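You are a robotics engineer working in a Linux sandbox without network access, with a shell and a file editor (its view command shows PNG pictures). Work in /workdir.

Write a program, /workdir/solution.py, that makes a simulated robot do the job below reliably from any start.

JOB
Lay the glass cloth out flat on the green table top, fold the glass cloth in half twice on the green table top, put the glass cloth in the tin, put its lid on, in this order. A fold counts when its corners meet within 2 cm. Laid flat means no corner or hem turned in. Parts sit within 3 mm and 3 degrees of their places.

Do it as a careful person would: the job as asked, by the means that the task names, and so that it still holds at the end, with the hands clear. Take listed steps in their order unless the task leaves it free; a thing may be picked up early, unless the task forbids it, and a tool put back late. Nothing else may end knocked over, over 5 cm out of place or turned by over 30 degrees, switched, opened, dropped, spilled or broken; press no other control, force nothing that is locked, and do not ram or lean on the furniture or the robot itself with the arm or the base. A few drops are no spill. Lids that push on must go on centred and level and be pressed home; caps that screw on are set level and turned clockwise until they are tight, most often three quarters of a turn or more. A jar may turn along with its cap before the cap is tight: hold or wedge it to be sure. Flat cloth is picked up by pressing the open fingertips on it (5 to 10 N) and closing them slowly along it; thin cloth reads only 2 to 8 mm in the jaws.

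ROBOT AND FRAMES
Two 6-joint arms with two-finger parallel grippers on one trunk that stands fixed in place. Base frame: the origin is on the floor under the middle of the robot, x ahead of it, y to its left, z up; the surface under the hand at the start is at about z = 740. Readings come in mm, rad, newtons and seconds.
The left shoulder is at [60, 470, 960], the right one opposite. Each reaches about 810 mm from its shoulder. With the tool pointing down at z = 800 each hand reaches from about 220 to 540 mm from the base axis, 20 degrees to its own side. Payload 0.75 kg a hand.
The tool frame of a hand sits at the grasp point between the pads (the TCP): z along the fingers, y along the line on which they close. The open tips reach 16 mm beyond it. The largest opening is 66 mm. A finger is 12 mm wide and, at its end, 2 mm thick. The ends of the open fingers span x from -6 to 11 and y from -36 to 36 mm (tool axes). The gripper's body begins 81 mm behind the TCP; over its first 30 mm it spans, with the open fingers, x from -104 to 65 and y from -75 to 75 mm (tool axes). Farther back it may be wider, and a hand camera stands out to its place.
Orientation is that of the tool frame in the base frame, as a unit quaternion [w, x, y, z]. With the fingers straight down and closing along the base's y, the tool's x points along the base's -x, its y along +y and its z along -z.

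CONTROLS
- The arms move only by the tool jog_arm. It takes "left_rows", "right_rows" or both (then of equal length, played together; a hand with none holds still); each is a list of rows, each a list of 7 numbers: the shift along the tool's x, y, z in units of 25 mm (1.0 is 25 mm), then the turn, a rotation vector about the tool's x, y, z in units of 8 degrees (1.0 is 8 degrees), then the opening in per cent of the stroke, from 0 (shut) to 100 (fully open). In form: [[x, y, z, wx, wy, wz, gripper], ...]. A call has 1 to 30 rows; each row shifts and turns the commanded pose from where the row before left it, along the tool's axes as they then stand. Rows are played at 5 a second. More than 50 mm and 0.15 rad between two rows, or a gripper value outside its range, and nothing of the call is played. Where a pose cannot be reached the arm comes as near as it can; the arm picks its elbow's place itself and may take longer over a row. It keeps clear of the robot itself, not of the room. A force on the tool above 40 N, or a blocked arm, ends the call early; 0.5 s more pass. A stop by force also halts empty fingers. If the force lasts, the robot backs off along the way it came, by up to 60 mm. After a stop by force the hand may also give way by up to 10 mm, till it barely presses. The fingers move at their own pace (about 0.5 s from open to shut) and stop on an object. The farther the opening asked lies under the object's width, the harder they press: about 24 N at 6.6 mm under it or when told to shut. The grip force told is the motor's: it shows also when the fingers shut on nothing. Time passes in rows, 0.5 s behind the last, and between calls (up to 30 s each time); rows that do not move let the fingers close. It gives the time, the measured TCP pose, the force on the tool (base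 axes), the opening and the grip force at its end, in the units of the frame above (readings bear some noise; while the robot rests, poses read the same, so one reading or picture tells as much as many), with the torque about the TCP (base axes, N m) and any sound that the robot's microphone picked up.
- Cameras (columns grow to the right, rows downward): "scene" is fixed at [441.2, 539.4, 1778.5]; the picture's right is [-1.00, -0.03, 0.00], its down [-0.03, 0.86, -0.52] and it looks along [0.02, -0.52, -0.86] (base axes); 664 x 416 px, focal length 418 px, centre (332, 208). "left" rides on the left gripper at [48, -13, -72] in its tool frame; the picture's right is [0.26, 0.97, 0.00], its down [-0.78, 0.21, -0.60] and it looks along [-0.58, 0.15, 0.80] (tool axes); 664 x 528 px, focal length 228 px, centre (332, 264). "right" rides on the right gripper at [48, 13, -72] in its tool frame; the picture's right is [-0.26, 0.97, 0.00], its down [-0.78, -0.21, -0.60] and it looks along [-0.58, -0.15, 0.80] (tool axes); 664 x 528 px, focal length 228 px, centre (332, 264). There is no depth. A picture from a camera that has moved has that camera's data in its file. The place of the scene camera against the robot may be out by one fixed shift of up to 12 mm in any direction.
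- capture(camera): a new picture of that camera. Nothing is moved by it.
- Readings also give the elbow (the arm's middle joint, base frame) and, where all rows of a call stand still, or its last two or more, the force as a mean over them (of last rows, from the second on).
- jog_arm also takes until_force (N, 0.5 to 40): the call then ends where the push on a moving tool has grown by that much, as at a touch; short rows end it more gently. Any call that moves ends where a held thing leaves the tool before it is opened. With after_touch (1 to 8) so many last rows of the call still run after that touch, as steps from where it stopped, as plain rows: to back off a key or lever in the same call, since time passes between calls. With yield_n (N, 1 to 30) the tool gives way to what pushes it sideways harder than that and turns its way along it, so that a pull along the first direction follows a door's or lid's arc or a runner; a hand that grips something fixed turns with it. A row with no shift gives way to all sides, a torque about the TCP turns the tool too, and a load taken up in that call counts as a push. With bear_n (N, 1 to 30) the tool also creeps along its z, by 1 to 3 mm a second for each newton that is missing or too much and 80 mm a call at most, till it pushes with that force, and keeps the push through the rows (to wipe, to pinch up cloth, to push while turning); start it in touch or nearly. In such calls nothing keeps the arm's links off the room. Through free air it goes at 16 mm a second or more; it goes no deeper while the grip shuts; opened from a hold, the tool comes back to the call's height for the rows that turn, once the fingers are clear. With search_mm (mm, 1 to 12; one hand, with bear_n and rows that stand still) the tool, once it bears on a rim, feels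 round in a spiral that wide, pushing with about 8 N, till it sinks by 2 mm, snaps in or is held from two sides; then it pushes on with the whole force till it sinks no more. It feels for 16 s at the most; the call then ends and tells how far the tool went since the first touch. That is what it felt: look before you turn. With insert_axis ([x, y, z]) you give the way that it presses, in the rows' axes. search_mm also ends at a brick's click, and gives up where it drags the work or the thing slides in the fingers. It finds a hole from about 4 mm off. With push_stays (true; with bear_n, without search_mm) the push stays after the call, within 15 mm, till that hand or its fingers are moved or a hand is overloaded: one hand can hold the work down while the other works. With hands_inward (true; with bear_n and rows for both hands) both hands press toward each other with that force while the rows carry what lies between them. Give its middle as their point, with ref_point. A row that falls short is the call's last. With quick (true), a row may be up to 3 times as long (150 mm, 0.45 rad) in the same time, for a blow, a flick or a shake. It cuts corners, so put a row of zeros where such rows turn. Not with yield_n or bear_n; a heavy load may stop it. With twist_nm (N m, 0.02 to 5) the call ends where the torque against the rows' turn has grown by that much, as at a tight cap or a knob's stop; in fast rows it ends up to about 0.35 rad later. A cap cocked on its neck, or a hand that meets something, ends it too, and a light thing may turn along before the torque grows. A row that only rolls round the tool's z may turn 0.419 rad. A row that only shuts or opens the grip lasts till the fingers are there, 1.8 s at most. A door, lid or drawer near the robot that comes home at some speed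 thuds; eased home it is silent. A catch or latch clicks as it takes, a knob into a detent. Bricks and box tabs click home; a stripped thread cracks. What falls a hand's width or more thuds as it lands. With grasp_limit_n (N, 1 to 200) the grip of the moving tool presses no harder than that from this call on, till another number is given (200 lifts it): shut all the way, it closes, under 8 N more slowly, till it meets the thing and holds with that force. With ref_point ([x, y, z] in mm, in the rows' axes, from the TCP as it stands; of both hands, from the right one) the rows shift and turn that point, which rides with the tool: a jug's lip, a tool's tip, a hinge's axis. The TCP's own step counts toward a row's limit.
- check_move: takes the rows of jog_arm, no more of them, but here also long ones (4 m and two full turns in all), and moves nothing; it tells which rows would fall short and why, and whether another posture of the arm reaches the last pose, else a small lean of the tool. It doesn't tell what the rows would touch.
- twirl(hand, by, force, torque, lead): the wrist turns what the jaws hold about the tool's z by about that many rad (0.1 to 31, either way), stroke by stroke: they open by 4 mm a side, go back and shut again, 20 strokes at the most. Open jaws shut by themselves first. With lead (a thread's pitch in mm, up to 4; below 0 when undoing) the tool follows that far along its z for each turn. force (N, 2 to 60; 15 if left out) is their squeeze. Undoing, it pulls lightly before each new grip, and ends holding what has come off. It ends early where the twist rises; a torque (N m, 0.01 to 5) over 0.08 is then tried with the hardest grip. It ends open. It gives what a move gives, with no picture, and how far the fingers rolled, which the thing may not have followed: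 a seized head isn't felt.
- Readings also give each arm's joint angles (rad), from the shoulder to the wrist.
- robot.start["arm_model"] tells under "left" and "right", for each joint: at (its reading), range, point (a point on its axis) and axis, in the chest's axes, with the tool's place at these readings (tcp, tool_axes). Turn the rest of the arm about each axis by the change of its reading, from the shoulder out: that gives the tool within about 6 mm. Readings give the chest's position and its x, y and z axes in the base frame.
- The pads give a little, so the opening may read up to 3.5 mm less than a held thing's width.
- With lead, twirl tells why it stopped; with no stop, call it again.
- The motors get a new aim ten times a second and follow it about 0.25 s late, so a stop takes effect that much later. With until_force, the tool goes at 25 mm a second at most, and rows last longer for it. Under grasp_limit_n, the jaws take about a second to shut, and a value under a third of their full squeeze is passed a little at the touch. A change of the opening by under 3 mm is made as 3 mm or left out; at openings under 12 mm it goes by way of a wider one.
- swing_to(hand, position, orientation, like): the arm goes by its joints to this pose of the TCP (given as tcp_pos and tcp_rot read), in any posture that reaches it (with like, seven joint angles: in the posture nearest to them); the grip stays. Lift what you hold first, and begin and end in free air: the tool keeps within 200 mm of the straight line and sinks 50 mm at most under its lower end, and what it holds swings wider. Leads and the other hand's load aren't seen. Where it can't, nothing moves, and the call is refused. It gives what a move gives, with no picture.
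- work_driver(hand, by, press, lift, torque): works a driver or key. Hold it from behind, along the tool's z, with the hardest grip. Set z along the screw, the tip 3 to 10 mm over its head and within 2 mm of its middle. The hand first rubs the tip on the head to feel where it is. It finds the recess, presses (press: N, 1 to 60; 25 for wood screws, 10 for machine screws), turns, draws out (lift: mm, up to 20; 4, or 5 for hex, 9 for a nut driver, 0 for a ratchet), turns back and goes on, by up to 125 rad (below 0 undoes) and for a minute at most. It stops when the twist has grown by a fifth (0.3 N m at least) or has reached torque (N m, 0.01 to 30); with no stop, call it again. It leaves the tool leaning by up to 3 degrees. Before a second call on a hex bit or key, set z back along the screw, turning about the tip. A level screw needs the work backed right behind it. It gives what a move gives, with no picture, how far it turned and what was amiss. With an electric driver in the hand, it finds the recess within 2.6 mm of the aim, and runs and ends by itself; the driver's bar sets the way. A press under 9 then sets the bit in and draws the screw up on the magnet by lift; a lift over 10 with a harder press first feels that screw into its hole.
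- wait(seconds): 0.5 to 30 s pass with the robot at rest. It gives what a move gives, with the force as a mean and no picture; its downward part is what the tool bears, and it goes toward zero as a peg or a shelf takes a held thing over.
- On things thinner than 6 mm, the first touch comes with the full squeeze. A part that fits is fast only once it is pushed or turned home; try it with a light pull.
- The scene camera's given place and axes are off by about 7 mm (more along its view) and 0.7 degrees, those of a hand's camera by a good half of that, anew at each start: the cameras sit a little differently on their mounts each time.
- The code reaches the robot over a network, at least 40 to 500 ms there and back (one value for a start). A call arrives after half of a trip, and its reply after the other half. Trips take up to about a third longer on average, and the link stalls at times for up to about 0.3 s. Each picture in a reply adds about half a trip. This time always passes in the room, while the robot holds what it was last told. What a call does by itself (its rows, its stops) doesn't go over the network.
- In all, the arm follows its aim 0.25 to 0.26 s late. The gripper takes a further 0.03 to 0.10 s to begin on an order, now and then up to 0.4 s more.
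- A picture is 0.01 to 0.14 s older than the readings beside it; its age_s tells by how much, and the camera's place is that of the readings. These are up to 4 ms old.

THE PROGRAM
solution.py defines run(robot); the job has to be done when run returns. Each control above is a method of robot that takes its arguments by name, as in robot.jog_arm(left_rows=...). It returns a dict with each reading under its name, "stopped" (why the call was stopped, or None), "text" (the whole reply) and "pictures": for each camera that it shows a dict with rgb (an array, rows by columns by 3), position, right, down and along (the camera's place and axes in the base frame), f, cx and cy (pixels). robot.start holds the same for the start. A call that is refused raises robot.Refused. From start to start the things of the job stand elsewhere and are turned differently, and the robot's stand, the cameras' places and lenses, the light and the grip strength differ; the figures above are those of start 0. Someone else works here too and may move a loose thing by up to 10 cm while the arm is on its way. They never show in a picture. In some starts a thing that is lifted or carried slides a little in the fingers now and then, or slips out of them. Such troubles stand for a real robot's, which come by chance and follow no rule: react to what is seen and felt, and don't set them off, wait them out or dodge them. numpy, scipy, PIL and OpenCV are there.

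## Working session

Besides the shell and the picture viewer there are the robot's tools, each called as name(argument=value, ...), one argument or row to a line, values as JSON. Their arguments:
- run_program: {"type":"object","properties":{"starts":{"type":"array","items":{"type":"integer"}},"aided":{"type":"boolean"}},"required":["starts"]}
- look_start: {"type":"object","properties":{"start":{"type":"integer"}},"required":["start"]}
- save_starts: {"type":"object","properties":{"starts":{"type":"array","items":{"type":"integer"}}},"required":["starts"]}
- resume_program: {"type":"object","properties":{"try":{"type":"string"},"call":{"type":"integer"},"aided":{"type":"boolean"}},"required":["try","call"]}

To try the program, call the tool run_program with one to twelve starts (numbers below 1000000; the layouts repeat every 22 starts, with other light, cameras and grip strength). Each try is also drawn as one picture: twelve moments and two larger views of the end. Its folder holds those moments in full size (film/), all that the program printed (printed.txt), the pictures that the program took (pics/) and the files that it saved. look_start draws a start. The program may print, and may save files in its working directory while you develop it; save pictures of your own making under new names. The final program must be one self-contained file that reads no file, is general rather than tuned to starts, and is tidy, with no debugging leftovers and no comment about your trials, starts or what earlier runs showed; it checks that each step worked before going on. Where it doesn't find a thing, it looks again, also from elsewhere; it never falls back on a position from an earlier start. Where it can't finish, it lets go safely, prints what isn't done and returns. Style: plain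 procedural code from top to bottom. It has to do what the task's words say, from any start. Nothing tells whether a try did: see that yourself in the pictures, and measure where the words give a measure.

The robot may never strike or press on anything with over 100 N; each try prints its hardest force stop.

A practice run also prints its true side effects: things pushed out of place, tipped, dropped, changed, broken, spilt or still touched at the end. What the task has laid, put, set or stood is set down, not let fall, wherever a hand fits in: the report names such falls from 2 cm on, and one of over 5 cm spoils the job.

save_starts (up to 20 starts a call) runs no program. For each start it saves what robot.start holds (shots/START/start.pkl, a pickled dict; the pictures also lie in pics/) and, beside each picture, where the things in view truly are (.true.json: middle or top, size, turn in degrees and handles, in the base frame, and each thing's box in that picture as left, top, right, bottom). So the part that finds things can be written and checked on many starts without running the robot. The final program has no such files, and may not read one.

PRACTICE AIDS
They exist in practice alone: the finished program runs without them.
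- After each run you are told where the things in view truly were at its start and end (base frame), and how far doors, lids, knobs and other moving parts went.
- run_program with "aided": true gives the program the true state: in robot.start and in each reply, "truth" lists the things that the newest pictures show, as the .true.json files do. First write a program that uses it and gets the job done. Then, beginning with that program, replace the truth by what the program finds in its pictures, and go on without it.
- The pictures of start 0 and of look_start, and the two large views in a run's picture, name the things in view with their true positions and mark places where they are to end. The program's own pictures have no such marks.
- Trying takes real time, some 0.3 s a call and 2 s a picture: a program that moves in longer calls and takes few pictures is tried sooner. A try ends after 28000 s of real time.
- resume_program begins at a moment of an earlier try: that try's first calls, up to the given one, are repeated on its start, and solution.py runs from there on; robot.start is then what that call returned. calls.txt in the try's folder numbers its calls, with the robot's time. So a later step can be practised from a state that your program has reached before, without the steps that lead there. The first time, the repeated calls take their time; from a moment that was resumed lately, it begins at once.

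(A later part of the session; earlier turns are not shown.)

View /workdir/view/a.png

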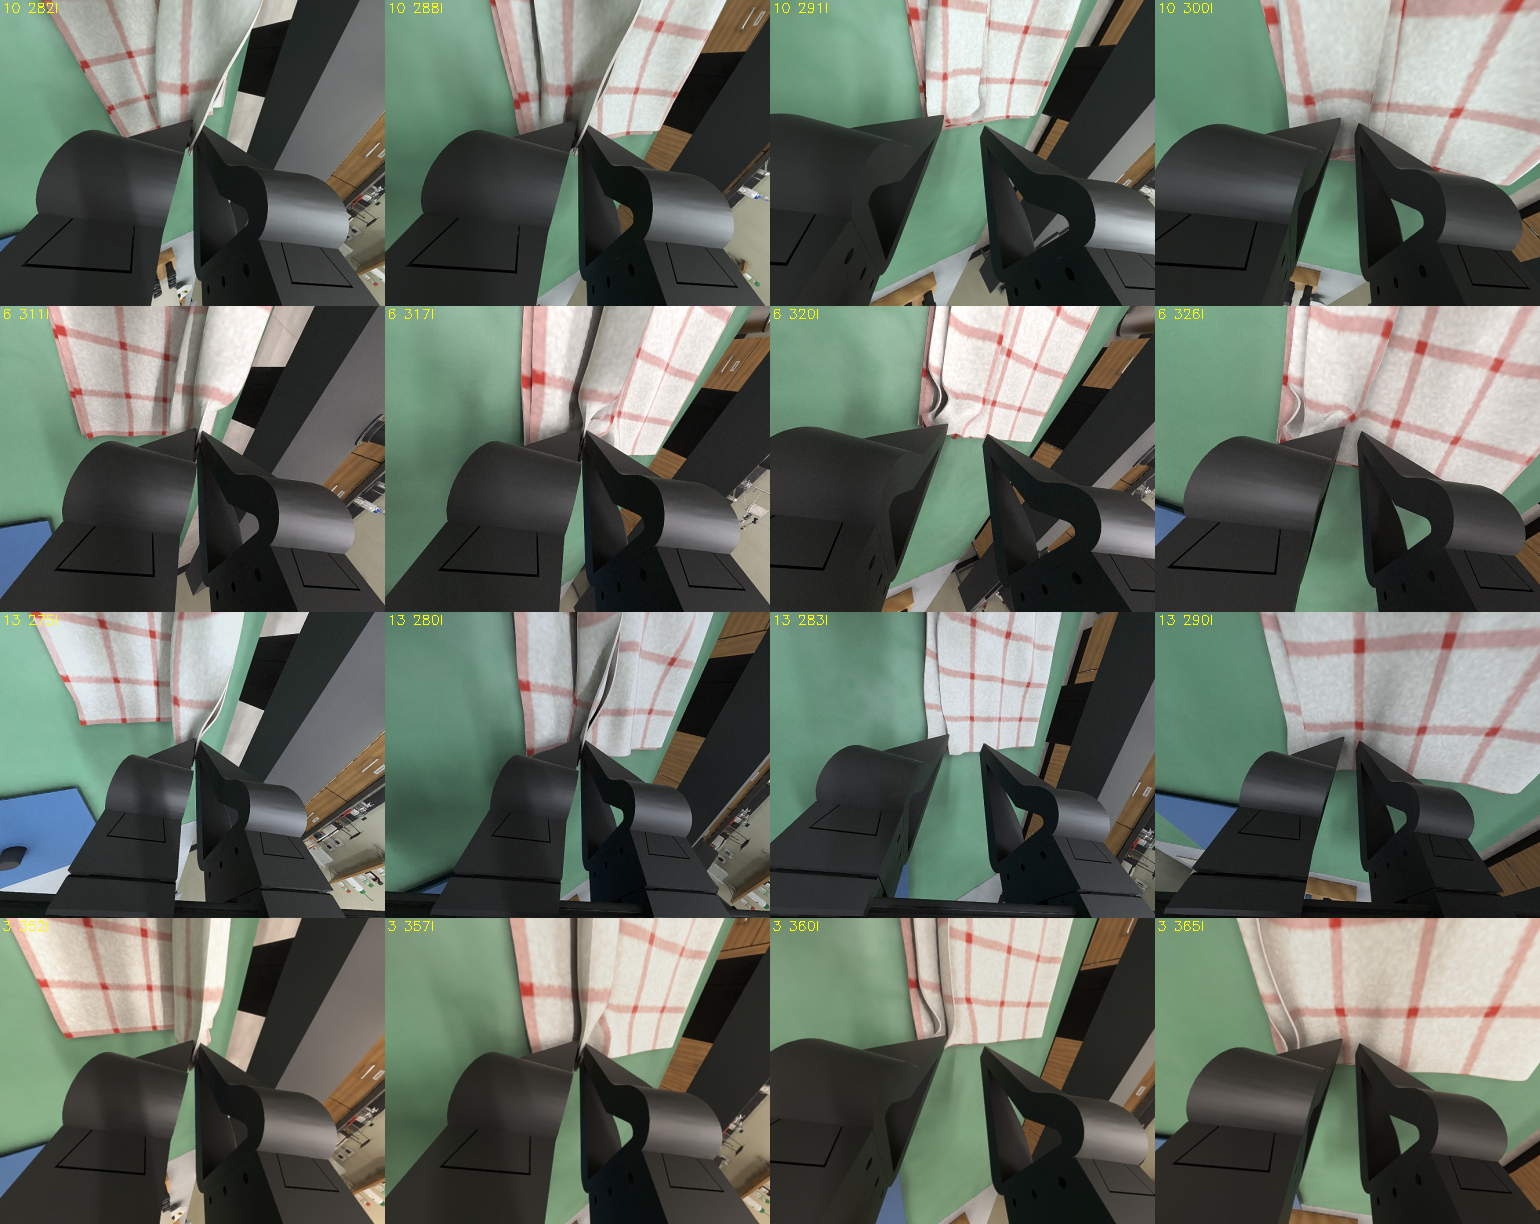

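```bash
cd /workdir; ls dev dev/parts; wc -l dev/parts/*; cat dev/parts/p1* dev/parts/p2*
```

```text
dev:
build.sh
c1.py
c2.py
c3.py
c4.py
c5.py
c6.py
cp.py
curl.py
cz.py
dbg.py
dl.py
e1.py
e2.py
e3.py
e4.py
ears.py
ed.py
f1.py
f2.py
fake.py
lg.sh
lib0.py
m.py
mv.py
off.py
parts
parts_v1
parts_v10
parts_v11
parts_v12
parts_v13
parts_v2
parts_v3
parts_v4
parts_v5
parts_v6
parts_v7
parts_v8
parts_v9
pin.py
pp.py
rel.py
roll.py
rounds.py
seq.py
sol.py
summ.py
sv.py
t1.py
t10.py
t11.py
t12.py
t13.py
t2.py
t3.py
t4.py
t9.py
tc.py
v1.py
x1.py
x10.py
x11.py
x12.py
x13.py
x14.py
x15.py
x16.py
x17.py
x18.py
x19.py
x2.py
x20.py
x21.py
x22.py
x23.py
x24.py
x25.py
x26.py
x27.py
x3.py
x4.py
x5.py
x6.py
x7.py
x8.py
x9.py
xb.py
zq.py

dev/parts:
p1.py
p2.py
p3.py
p4.py
p5.py
p6.py
p7.py
p9.py
  408 dev/parts/p1.py
  243 dev/parts/p2.py
  113 dev/parts/p3.py
  168 dev/parts/p4.py
  585 dev/parts/p5.py
  194 dev/parts/p6.py
  184 dev/parts/p7.py
   84 dev/parts/p9.py
 1979 total
"""Lay the glass cloth flat, fold it twice, put it in the tin and put the lid on.

Lengths are in mm and angles in degrees; places are in the base frame. The pose
of a hand is the point between its fingertips together with the tool's axes.
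"""
from itertools import product

import cv2
import numpy as np
from scipy.ndimage import gaussian_filter1d, map_coordinates
from scipy.optimize import least_squares
from scipy.spatial.transform import Rotation

HANDS = ("left", "right")
SIDE = {"left": 1.0, "right": -1.0}
OTHER = {"left": "right", "right": "left"}
UP = np.array([0.0, 0.0, 1.0])

# The arms and their grippers.
UPPER_ARM, FOREARM, WRIST_TO_TCP = 305.9, 300.0, 200.0
STROKE = 66.0
TIP = np.array([4.0, 0.0, 16.0])
GRIPPER_HULL = np.array([[x, s * y, z] for s in (1, -1) for x, y, z in (
    (56, 27, -64), (68, 27, -80), (20, 75, -81), (-20, 75, -81),
    (-104, 25, -81), (-132, 25, -105), (18, 54, -40), (-18, 54, -40))], float)
FINGER_HULL = np.array([[4, y, z] for y in (-16, 16) for z in (16, -24)], float)
GRIPPER_BALLS = np.array([
    (0, 0, -5, 20), (0, 22, -50, 20), (0, -22, -50, 20), (58, 0, -76, 32), (-50, 0, -118, 20),
    (-102, 0, -116, 33), (0, 0, -130, 38), (0, 0, -165, 40), (0, 0, -200, 45),
    *((0, y, -95, 22) for y in (-60, -30, 0, 30, 60))], float)
BALL_RADII = np.r_[GRIPPER_BALLS[:, 3], np.full(5, 48.0)]
STAND_FRONT, STAND_TOP = 184.0, 865.0

# The things of the job.
TABLE = 740.0
CLOTH, STRIPE = 346.0, 8.0
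TIN_HALF, TIN_RIM = 112.7, 790.0
LID_HALF, LID_PLATE, KNOB_TOP, KNOB_WIDTH = 114.0, 751.0, 774.0, 24.0

state = {}


class Unfinished(Exception):
    """A step of the job cannot be done."""


# ---------------------------------------------------------------- geometry

def unit(v):
    return np.asarray(v, float) / (np.linalg.norm(v, axis=-1, keepdims=True) + 1e-9)


def dot(a, b):
    return (a * b).sum(axis=-1)


def distance(a, b):
    return np.linalg.norm(np.subtract(a, b), axis=-1)


def at(xy, z):
    return np.array([xy[0], xy[1], z], float)


def direction(angle):
    return np.array([np.cos(np.radians(angle)), np.sin(np.radians(angle))])


def bearing(v):
    return np.degrees(np.arctan2(v[1], v[0]))


def wrapped(angle, period=360.0):
    return (angle + period / 2) % period - period / 2


def about_z(angle):
    return Rotation.from_euler("z", angle, degrees=True).as_matrix()


def tool_axes(heading, tilt=0.0, roll=0.0):
    """Fingers down, leaning by tilt toward heading and closing across it; roll leans them sideways."""
    angles = np.stack(np.broadcast_arrays(heading, roll, np.negative(tilt)), axis=-1)
    return Rotation.from_euler("ZXY", angles, degrees=True).as_matrix() @ np.diag([-1.0, 1.0, -1.0])


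def heading_of(axes):
    return bearing(axes[:, 1]) - 90


def angle_between(axes, other):
    return np.degrees(np.arccos(np.clip(((axes * other).sum(axis=(-1, -2)) - 1) / 2, -1, 1)))


# ---------------------------------------------------------------- arm model

def azimuth(hand, place):
    return bearing(np.asarray(place)[:2] - state["shoulder"][hand][:2])


def joint_lines(hand, tcp, axes):
    """Axis and a point on it for each of the six joints, from the shoulder out."""
    shoulder, fingers = state["shoulder"][hand], axes[..., 2]
    wrist = tcp - WRIST_TO_TCP * fingers
    arm = wrist - shoulder
    out, span = unit(arm * [1, 1, 0]), np.linalg.norm(arm, axis=-1)
    cosine = (span ** 2 + UPPER_ARM ** 2 - FOREARM ** 2) / (2 * span * UPPER_ARM)
    rise = (np.arctan2(arm[..., 2], dot(arm, out)) + np.arccos(np.minimum(cosine, 1.0)))[..., None]
    elbow = shoulder + UPPER_ARM * (np.cos(rise) * out + np.sin(rise) * UP)
    forearm, across = unit(wrist - elbow), np.cross(UP, out)
    return [(UP, shoulder), (across, shoulder), (across, elbow), (forearm, wrist),
            (unit(np.cross(forearm, fingers)), wrist), (fingers, wrist)]


def wrist_roll(hand, tip, axes):
    bend = joint_lines(hand, tip - axes @ TIP, axes)[4][0]
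    return np.degrees(np.arctan2(dot(bend, axes[..., 0]), dot(bend, axes[..., 1])))


def within_reach(hand, tip, axes, margin=0.0):
    lines = joint_lines(hand, tip - axes @ TIP, axes)
    (_, shoulder), (across, _), (_, elbow), (forearm, wrist), (bend, _), (fingers, _) = lines
    return ((distance(wrist, shoulder) < 586 - margin) & (elbow[..., 2] > shoulder[2] + 60)
            & (dot(forearm, fingers) > -0.5) & (dot(forearm, fingers) < 0.975)
            & (dot(bend, across) > 0.25) & (np.abs(wrist_roll(hand, tip, axes)) < 150))


def misalignment(lines, offsets):
    """Rigid motion of the tool that results from offsets of the joint readings."""
    turn, shift = np.eye(3), np.zeros(3)
    for (axis, point), offset in list(zip(lines, offsets))[::-1]:
        step = cv2.Rodrigues(np.radians(offset) * axis)[0]
        turn, shift = step @ turn, step @ (shift - point) + point
    return turn, shift


def read_pose(hand):
    w, x, y, z = state["readings"][hand + "_tcp_rot"]
    return (np.array(state["readings"][hand + "_tcp_pos"], float),
            Rotation.from_quat([x, y, z, w]).as_matrix())


def corrected(hand, tcp, axes):
    turn, shift = misalignment(joint_lines(hand, tcp, axes), state["offsets"][hand])
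    return turn @ (tcp + axes @ TIP) + shift, turn @ axes


def pose_of(hand):
    """Where the fingertips truly are."""
    return corrected(hand, *read_pose(hand))


def aim_of(hand):
    """Where the fingertips were last sent."""
    return corrected(hand, *state["aim"][hand])


def as_read(hand, tip, axes):
    """The readings at which the fingertips truly have this pose."""
    tcp, read = tip - axes @ TIP, axes
    for _ in range(4):
        turn, shift = misalignment(joint_lines(hand, tcp, read), state["offsets"][hand])
        tcp, read = turn.T @ (tip - axes @ TIP - shift), turn.T @ axes
    return tcp, read


def turn_between(hand, start, end):
    """The turn from one pose to another (in tool axes) that does not pass the wrist's stop."""
    turn = Rotation.from_matrix(start[1].T @ end[1]).as_rotvec()
    (base, roll), (last_base, last_roll) = (
        (azimuth(hand, tip), wrapped(heading_of(axes) - azimuth(hand, tip)))
        for tip, axes in (start[:2], end[:2]))
    swing = wrapped(last_base - base) + last_roll - roll
    if abs(swing) > 100 and swing * (start[1] @ turn)[2] < 0:
        turn -= 2 * np.pi * unit(turn)
    return turn


def on_gripper(tip, axes, points):
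    """Where points given in the tool's frame are."""
    return tip + (points - TIP) @ np.swapaxes(axes, -1, -2)


def clear_of_things(tip, axes):
    """Whether the gripper stays off the table, the stand and the tin's walls."""
    body, fingers = on_gripper(tip, axes, GRIPPER_HULL), on_gripper(tip, axes, FINGER_HULL)
    blocked = (body[..., 2] < TABLE + 20) | (body[..., 0] < STAND_FRONT) & (body[..., 2] < STAND_TOP)
    blocked = blocked.any(axis=-1)
    for points, inside in ((body, 0), (fingers, TIN_HALF - 12)) if "tin" in state else ():
        off_centre = square_distance(points[..., :2], state["tin"])
        blocked |= ((off_centre > inside) & (off_centre < TIN_HALF + 12)
                    & (points[..., 2] < TIN_RIM + 10)).any(axis=-1)
    return ~blocked


def square_distance(points, place):
    """Half the side of the square about place (x, y, yaw) on which each point lies."""
    return np.abs((points - place[:2]) @ about_z(place[2])[:2, :2]).max(axis=-1)


def least_tilt(hand, tip, heading, low=0, high=45, margin=0.0):
    """The most upright tilt with which the hand gets there, or None."""
    for tilt in range(low, high + 1, 3):
        axes = tool_axes(heading, tilt)
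        if within_reach(hand, tip, axes, margin):
            return tilt if clear_of_things(tip, axes) else None
    return None


def arm_balls(hand, tip, axes):
    """The centres of balls with BALL_RADII that cover the gripper and the forearm."""
    (_, elbow), (_, wrist) = joint_lines(hand, tip - axes @ TIP, axes)[2:4]
    return np.concatenate([on_gripper(tip, axes, GRIPPER_BALLS[:, :3]),
                           np.linspace(wrist, elbow, 6, axis=-2)[..., 1:, :]], axis=-2)


def gap_between(one, other):
    """The free space between two arms given as balls; one may be a stack of them."""
    return (distance(one[..., None, :], other) - BALL_RADII[:, None] - BALL_RADII).min(axis=(-1, -2))


def postures(hand, tip, candidates, costs, margin=0.0):
    """Those of the candidate axes with which a hand can be at tip and their costs, cheapest first."""
    usable = within_reach(hand, tip, candidates, margin) & clear_of_things(tip, candidates)
    order = np.flatnonzero(usable & np.isfinite(costs))
    order = order[np.argsort(costs[order])][:500]
    return candidates[order], costs[order]


def keep_apart(tips, ways):
    """The cheapest postures in which the hands don't touch, as (axes by hand, cost), or None."""
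    if not all(len(costs) for _, costs in ways.values()):
        return None
    if len(ways) == 1:
        (hand, (candidates, costs)), = ways.items()
        return {hand: candidates[0]}, costs[0]
    (left, left_costs), (right, right_costs) = ways["left"], ways["right"]
    left_balls = arm_balls("left", tips["left"], left)
    best, least = None, np.inf
    for axes, cost, balls in zip(right, right_costs, arm_balls("right", tips["right"], right)):
        count = np.searchsorted(left_costs, least - cost)
        if count == 0:
            break
        gaps = gap_between(left_balls[:count], balls)
        totals = np.where(gaps > 20, cost + left_costs[:count] + 1.5 * np.maximum(40 - gaps, 0), np.inf)
        if totals.min() < least:
            best, least = {"left": left[np.argmin(totals)], "right": axes}, totals.min()
    return best and (best, least)


# ---------------------------------------------------------------- moving

def grip_width(hand):
    return state["readings"][hand + "_grip_width"]


def follow(paths, speed=240.0, rest=0, **options):
    """Take hands through their waypoints (tip, axes, opening); None keeps a value.

    The hands' paths have equally many waypoints and are played together.
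    Returns False if the motion was stopped early.
    """
    rows = {hand: [] for hand in paths}
    for waypoints in zip(*paths.values()):
        legs, count = {}, 1
        for hand, (tip, axes, opening) in zip(paths, waypoints):
            last_tip, last_axes = aim_of(hand)
            start = state["aim"][hand]
            goal = start if tip is None and axes is None else as_read(
                hand, last_tip if tip is None else np.asarray(tip, float), last_axes if axes is None else axes)
            shift = goal[0] - start[0]
            turn = turn_between(hand, start, goal)
            count = max(count, int(np.linalg.norm(shift) / (speed / 5)) + 1,
                        int(np.degrees(np.linalg.norm(turn)) / 8.4) + 1)
            legs[hand] = (start[1], shift, turn)
            state["aim"][hand] = goal
            if opening is not None:
                state["opening"][hand] = min(100.0, 100.0 * opening / STROKE)
        for hand, (axes, shift, turn) in legs.items():
            for _ in range(count):
                row = [*(axes.T @ shift / count / 25), *(np.degrees(turn) / count / 8)]
                rows[hand].append([round(float(v), 5) for v in row + [state["opening"][hand]]])
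                axes = axes @ cv2.Rodrigues(turn / count)[0]
    for hand in rows:
        rows[hand] += [[0.0] * 6 + [float(state["opening"][hand])]] * rest
    arrived = True
    for first in range(0, len(next(iter(rows.values()))), 30):
        batch = {hand + "_rows": rows[hand][first:first + 30] for hand in rows}
        reply = state["readings"] = state["robot"].jog_arm(**batch, **options)
        arrived = not reply["stopped"] and "out of reach" not in reply["text"]
        if not arrived:
            break
    if not arrived or any(distance(read_pose(hand)[0], state["aim"][hand][0]) > 45 for hand in paths):
        note("LOST", reply["stopped"], [(h, read_pose(h)[0], state["aim"][h][0]) for h in paths], [l for l in reply["text"].split("\n") if not l.startswith(("left_", "right_", "chest", "time", "truth"))][:3])  #D
        lose_aim(paths)
        arrived = False
    trace(paths)  #D
    return arrived


def lose_aim(hands):
    """After a motion that ended early, all that is known of the hands' aims is where they are."""
    for hand in hands:
        state["aim"][hand] = read_pose(hand)
        state["adrift"].add(hand)


def regain_aim(hand):
    """Send a hand in free air to its aim outright, so that later steps start from a known pose."""
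    tcp, axes = state["aim"][hand]
    try:
        state["readings"] = state["robot"].swing_to(
            hand=hand, position=tcp.tolist(), like=[*state["readings"][hand + "_joint angles"][:-1], 0.0],
            orientation=np.roll(Rotation.from_matrix(axes).as_quat(), 1).tolist())
        state["adrift"].discard(hand)
    except state["robot"].Refused as refusal:
        note("REFUSED", refusal)  #D
        lose_aim([hand])


def move(goals, speed=240.0, rest=0, **options):
    return follow({hand: [goal] for hand, goal in goals.items()}, speed, rest, **options)


def set_grip(hands, opening):
    """Open or shut the fingers; if a stop halts them on the way, they are told again."""
    return any(move({hand: (None, None, opening) for hand in hands}, rest=1) for _ in range(3))


def come_down(hand, tip, axes, tolerance):
    """Lower a hand onto a pose in free air, which friction and weight hold it off.

    Each descent comes the same way and allows for what the last one missed by.
    """
    aim, aside = tip + 5 * UP, at(8 * direction(azimuth(hand, tip) + 90), 0)
    for _ in range(5):
        follow({hand: [(aim + aside + 30 * UP, axes, None), (aim + 14 * UP, None, None), (aim, None, None)]},
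               speed=80, rest=2)
        miss = tip - pose_of(hand)[0]
        note("came down", miss)  #D
        if np.linalg.norm(miss * [1, 1, 0.5]) < tolerance:
            return
        aim = aim + np.clip(miss, -12, 12)


def parking(hand):
    """A pose back over the stand, out of the scene camera's view of the table."""
    return np.array([150.0, SIDE[hand] * 200, 930.0]), tool_axes(-SIDE[hand] * 70), STROKE


def drawn_in(hand, tip, axes):
    """The tip, or if the arm can't stretch so far, a point that much nearer the shoulder."""
    inward = at(unit(state["shoulder"][hand][:2] - tip[:2]), 0)
    return next((tip + step * inward for step in range(0, 90, 10)
                 if within_reach(hand, tip + step * inward, axes)), tip)


def route(hand, start, goal, height):
    """Waypoints from one pose to another by way of that height."""
    far = distance(goal[0][:2], start[0][:2]) > 60
    rise, over = (drawn_in(hand, at(tip, max(tip[2], height)), axes) if far else tip
                  for tip, axes in (start[:2], goal[:2]))
    return [(rise, start[1], None), (over, *goal[1:]), goal]


def crowding(stages, height):
    """How badly the arms get in each other's way if they go to these goals in turn."""
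    poses, total = {hand: aim_of(hand) for hand in HANDS}, 0.0
    for goals in stages:
        paths = {hand: route(hand, poses[hand], goals[hand], height) for hand in goals}
        for leg in range(3):
            ends = dict(poses, **{hand: paths[hand][leg][:2] for hand in goals})
            for share in np.linspace(0.125, 1, 8):
                balls = []
                for hand in HANDS:
                    (tip, axes), end = poses[hand], ends[hand][0]
                    turn = cv2.Rodrigues(share * turn_between(hand, poses[hand], ends[hand]))[0]
                    balls.append(arm_balls(hand, tip + share * (end - tip), axes @ turn))
                total += max(14 - gap_between(*balls), 0)
            poses = ends
    return total


def travel(goals, height=880.0):
    """Go to poses (tip, axes, opening), one hand after the other if they would meet."""
    choices = [[goals]]
    for hand in goals:
        other = OTHER[hand]
        in_turn = [{hand: goals[hand]}] + ([{other: goals[other]}] if other in goals else [])
        choices += [in_turn, [{other: parking(other)}] + in_turn]
    if crowding(choices[0], height) > 0:
        choices.sort(key=lambda stages: crowding(stages, height) + 3 * len(stages))
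        note("crowded", [(len(s), crowding(s, height)) for s in choices])  #D
    for stage in choices[0]:
        if not any(follow({hand: route(hand, aim_of(hand), goal, height + extra)
                           for hand, goal in stage.items()}) for extra in (0, 30)):
            for hand in stage:
                if aim_of(hand)[0][2] > TABLE + 130 and state["opening"][hand] > 0:
                    state["aim"][hand] = as_read(hand, *parking(hand)[:2])
                    regain_aim(hand)
            return False
        for hand in state["adrift"] & set(stage):
            regain_aim(hand)
    return True


def park(hands):
    return travel({hand: parking(hand) for hand in hands}, height=920.0)

# ---------------------------------------------------------------- pictures

def colour_classes(shot):
    """Sort the pixels into green table, blue tinware and white or red cloth."""
    smooth = cv2.GaussianBlur(shot["rgb"].astype(np.float32), (0, 0), 0.7)
    log = np.log(smooth + 6)
    green = log[..., 1] - (log[..., 0] + log[..., 2]) / 2
    blue = log[..., 2] - log[..., 0]
    table = (green > 0.14) & (smooth[..., 1] > 70)
    if shot["camera"] not in state["table colour"] or table.mean() > 0.2:
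        state["table colour"][shot["camera"]] = [
            np.median(channel[table]) for channel in (green, blue, smooth[..., 1])]
    green0, blue0, light = state["table colour"][shot["camera"]]
    shot["smooth"], shot["light"] = smooth, light
    shot["green"] = (green > green0 - 0.11) & (smooth[..., 1] > 0.2 * light)
    shot["blue"] = ~shot["green"] & (blue > blue0 + 0.14) & (smooth[..., 2] > 0.12 * light)
    shot["white"] = ~shot["green"] & (blue < blue0 + 0.06) & (smooth.max(axis=2) > 0.55 * light)
    red = log[..., 0] - log[..., 1]
    shot["red"] = np.clip(red - np.median(red[shot["white"]]) if shot["white"].any() else red, 0, 0.5)


def prepare(camera, picture):
    shot = {"camera": camera, "rgb": picture["rgb"], "f": picture["f"],
            "centre": np.array([picture["cx"], picture["cy"]], float),
            "position": np.array(picture["position"], float),
            "axes": np.array([picture[k] for k in ("right", "down", "along")], float).T}
    colour_classes(shot)
    if camera in HANDS:
        shot["tcp"], shot["tool"] = read_pose(camera)
        shot["lines"] = joint_lines(camera, shot["tcp"], shot["tool"])
        if grip_width(camera) > 60:
            measure_mount(shot)
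    return shot


def snap(camera):
    reply = state["robot"].capture(camera=camera)
    record(camera, reply)  #D
    return prepare(camera, reply["pictures"][camera])


def camera_pose(shot):
    """The calibrated place and axes of the camera that took the picture."""
    camera = shot["camera"]
    offsets = state["offsets"][camera]
    if camera == "scene":
        turn = cv2.Rodrigues(np.radians(offsets[3:]))[0]
        return shot["position"] + offsets[:3], turn @ shot["axes"]
    turn, shift = misalignment(shot["lines"], offsets)
    position = shot["position"] + shot["tool"] @ state["mount"][camera]
    return turn @ position + shift, turn @ shot["axes"]


def project(shot, points, camera=None):
    position, axes = camera or camera_pose(shot)
    seen = (points - position) @ axes
    return seen[..., :2] / np.maximum(seen[..., 2:], 1.0) * shot["f"] + shot["centre"]


def on_plane(shot, pixels, z):
    """Where the rays through these pixels meet the level plane at height z."""
    position, axes = camera_pose(shot)
    flat = (np.atleast_2d(pixels) - shot["centre"]) / shot["f"]
    rays = np.c_[flat, np.ones(len(flat))] @ axes.T
    return position[:2] + rays[:, :2] * (z - position[2]) / np.minimum(rays[:, 2:], -0.05)


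def measure_mount(shot):
    """Learn how the camera sits on its hand from the open fingertips in the picture."""
    hand = shot["camera"]
    half = grip_width(hand) / 2 + 0.5
    tips = shot["tcp"] + np.array([[8.6, half, 16.7], [8.6, -half, 16.7]]) @ shot["tool"].T

    def seen_with(mount):
        return project(shot, tips, (shot["position"] + shot["tool"] @ mount, shot["axes"]))

    nominal, found = seen_with(np.zeros(3)), []
    for pixel, opposite in zip(nominal, nominal[::-1]):
        left, top = (pixel - 32).astype(int)
        window = shot["smooth"][top:top + 65, left:left + 65].max(axis=2)
        dark, bright = np.percentile(window, [6, 65])
        if dark > 0.6 * bright:
            return
        rows, cols = np.nonzero(largest_blob(window < (dark + bright) / 2))
        end = np.argmax(0.6 * np.sign(opposite[0] - pixel[0]) * cols - rows)
        if min(cols[end], rows[end], 64 - cols[end]) < 3:
            return
        found.append([left + cols[end] + 0.5, top + rows[end] + 0.5])
    fit = least_squares(lambda mount: (seen_with(mount) - found).ravel(), np.zeros(3))
    if np.abs(fit.fun).max() < 2 and np.linalg.norm(fit.x) < 14:
        state["mounts seen"][hand].append(fit.x)
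        state["mount"][hand] = np.median(state["mounts seen"][hand], axis=0)


def largest_blob(mask):
    count, labels, stats, _ = cv2.connectedComponentsWithStats(mask.astype(np.uint8))
    return labels == 1 + np.argmax(stats[1:, 4]) if count > 1 else mask


def outlines(mask):
    found, _ = cv2.findContours(mask.astype(np.uint8), cv2.RETR_EXTERNAL, cv2.CHAIN_APPROX_NONE)
    return sorted((c[:, 0] for c in found), key=cv2.contourArea, reverse=True)


def viewpoint(hand, target, standoff, heading=None, low=0):
    """A pose from which the hand's camera sees the target clear of the fingers."""
    headings = [azimuth(hand, target)] if heading is None else [heading, azimuth(hand, target)]
    for heading in headings:
        for tilt in range(low, 66, 3):
            axes = tool_axes(heading, tilt)
            lens = target - standoff * axes @ unit([-0.085, 0.0, 1.0])
            tip = lens + axes @ (TIP - [48.0, 0.0, -72.0])
            if within_reach(hand, tip, axes):
                return tip, axes, STROKE
    raise Unfinished("a place is too far off to look at")


# ---------------------------------------------------------------- tin and lid

def solid(kind, place, lift=0.0):
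    """Corners of the tin or of the lid's plate, standing at place (x, y, yaw)."""
    if kind == "tin":
        quarter, levels = [(TIN_HALF - 4.5, TIN_HALF), (TIN_HALF, TIN_HALF - 4.5)], (TABLE, TIN_RIM)
    else:
        quarter, levels = [(LID_HALF, LID_HALF)], (LID_PLATE - 2, LID_PLATE + 0.5)
    corners = np.array([[sx * x, sy * y, z + lift] for x, y in quarter
                        for sx in (1, -1) for sy in (1, -1) for z in levels])
    return corners @ about_z(place[2]).T + at(place, 0)


def hull_distance(corners, pixels):
    """Signed distance of each pixel from the convex outline of the corners."""
    hull = corners[cv2.convexHull(corners.astype(np.float32), returnPoints=False)[:, 0]]
    sides = np.roll(hull, -1, axis=0) - hull
    normals = np.c_[sides[:, 1], -sides[:, 0]] / np.linalg.norm(sides, axis=1)[:, None]
    return (pixels @ normals.T - (normals * hull).sum(axis=1)).max(axis=1)


def blue_edge(shot, outline):
    """The parts of a blue blob's outline that border on the table, to a fraction of a pixel."""
    along = np.roll(outline, -4, axis=0) - np.roll(outline, 4, axis=0)
    normals = np.c_[-along[:, 1], along[:, 0]] / (np.linalg.norm(along, axis=1)[:, None] + 1e-9)
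    probes = outline[:, None] + np.arange(-3, 4.1, 0.5)[:, None] * normals[:, None]
    rows, cols = probes[..., 1], probes[..., 0]
    blueness = shot["smooth"][..., 2] - shot["smooth"][..., 1]
    profile = map_coordinates(blueness, [rows, cols], order=1, mode="nearest")
    inner, outer = profile[:, :2].mean(axis=1), profile[:, -2:].mean(axis=1)
    on_table = map_coordinates(shot["green"].astype(np.uint8), [rows[:, -1], cols[:, -1]], order=0)
    share = np.clip((profile - outer[:, None]) / (inner - outer + 1e-6)[:, None], 0, 1)
    edge = outline + (share.sum(axis=1) * 0.5 - 3.25)[:, None] * normals + 0.5
    return edge[(on_table > 0) & (inner - outer > 15)]


def blue_blobs(shot):
    """The outlines of all blue things in the picture, and their edges against the table."""
    blobs = [c for c in outlines(shot["blue"]) if cv2.contourArea(c) > 150]
    return blobs, np.vstack([np.zeros((0, 2))] + [blue_edge(shot, c) for c in blobs])


def shows_knob(shot, place):
    """Whether there is something dark where the knob of a lid at this place would be."""
    def brightness(radius, heights):
        probes = np.array([at(place[:2] + radius * direction(angle), z)
                           for angle in range(0, 360, 30) for z in heights])
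        return map_coordinates(shot["smooth"][..., 2], project(shot, probes).T[::-1] - 0.5, order=1)

    note("knob", shot["camera"], place, np.percentile(brightness(6, (756, 764, 772)), 30) / np.median(brightness(45, [751])))  #D
    return np.percentile(brightness(6, (756, 764, 772)), 30) < 0.8 * np.median(brightness(45, [751]))


def find(shot, kind, near=None, lift=0.0):
    """Fit the tin or the lid, raised by lift, to the picture. Returns (place, edge pixels) or None."""
    top = lift + (TIN_RIM if kind == "tin" else LID_PLATE)
    blobs, edges = blue_blobs(shot)
    best = None
    for blob in blobs[:4]:
        spread = on_plane(shot, blob, top).astype(np.float32)
        middle, size, yaw = cv2.minAreaRect(spread)
        starts = [np.array([*middle, yaw])] if 120 < max(size) < 400 else []
        if near is not None and np.median(square_distance(spread, near)) < 170:
            starts.append(np.array(near, float))
        for place in starts:
            for reach in (190, 165):
                edge = edges[square_distance(on_plane(shot, edges, top), place) < reach]
                if len(edge) < 60:
                    break
                edge = edge[::len(edge) // 150 + 1]
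                fit = least_squares(lambda p: hull_distance(project(shot, solid(kind, p, lift)), edge),
                                    place, loss="soft_l1", f_scale=0.5)
                place = fit.x
            else:
                scale = np.linalg.norm(camera_pose(shot)[0] - at(place, top)) / shot["f"]
                misfit = np.percentile(np.abs(fit.fun), 70) * scale
                local = (on_plane(shot, edge, top) - place[:2]) @ about_z(place[2])[:2, :2]
                sure = 0.1 < np.mean(np.abs(local[:, 0]) > np.abs(local[:, 1])) < 0.9
                if near is None:
                    likely = shows_knob(shot, place) == (kind == "lid")
                else:
                    likely = np.linalg.norm(place[:2] - near[:2]) < 150
                if sure and likely and misfit < 18 and (best is None or misfit < best[0]):
                    best = (misfit, place, edge[np.abs(fit.fun) * scale < 3 * misfit + 3])
    note("find", shot["camera"], kind, best and best[:2], best and len(best[2]))  #D
    return best and best[1:]


def calibrate():
    """Fit the scene camera's pose and the joints' offsets to all sightings of tin and lid.

    A sighting is a thing at rest with its edges in pictures from several cameras.
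    """
    sightings, cameras = state["sightings"], ("scene",) + HANDS
    spread = np.array([7, 7, 8, 0.45, 0.45, 0.45] + [1.5, 0.6, 0.6, 3.5, 2.5, 4.0] * 2)
    working = {}
    for hand in HANDS:
        tcp = at(state["shoulder"][hand][:2] + 500 * direction(-SIDE[hand] * 40), TABLE + 20)
        working[hand] = tcp, joint_lines(hand, tcp, tool_axes(0))

    def misfits(values):
        state["offsets"].update(zip(cameras, values[:18].reshape(3, 6)))
        terms = [0.3 * values[:18] / spread]
        for hand, (tcp, lines) in working.items():
            turn, shift = misalignment(lines, state["offsets"][hand])
            terms.append(0.3 * (turn @ tcp + shift - tcp) / 4.0)
        for sighting, place in zip(sightings, values[18:].reshape(-1, 3)):
            sighting["place"] = place
            for shot, edge in sighting["views"]:
                error = hull_distance(project(shot, solid(sighting["kind"], place)), edge)
                terms.append(error / (1 + error ** 2) ** 0.25 * np.sqrt(25 / len(edge)))
        return np.concatenate(terms)

    first = np.concatenate([state["offsets"][c] for c in cameras] + [s["place"] for s in sightings])
    fit = least_squares(misfits, first, max_nfev=25)
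    misfits(fit.x)
    note("calibrated", state["offsets"], state["mount"], [s["place"] for s in sightings], fit.cost)  #D


def find_table(shot):
    """The green top's extent: least and greatest x and y."""
    green = cv2.morphologyEx(shot["green"].astype(np.uint8), cv2.MORPH_OPEN, np.ones((5, 5)))
    rim = on_plane(shot, outlines(green)[0] + 0.5, TABLE)
    return np.percentile(rim, [3, 97], axis=0)
```

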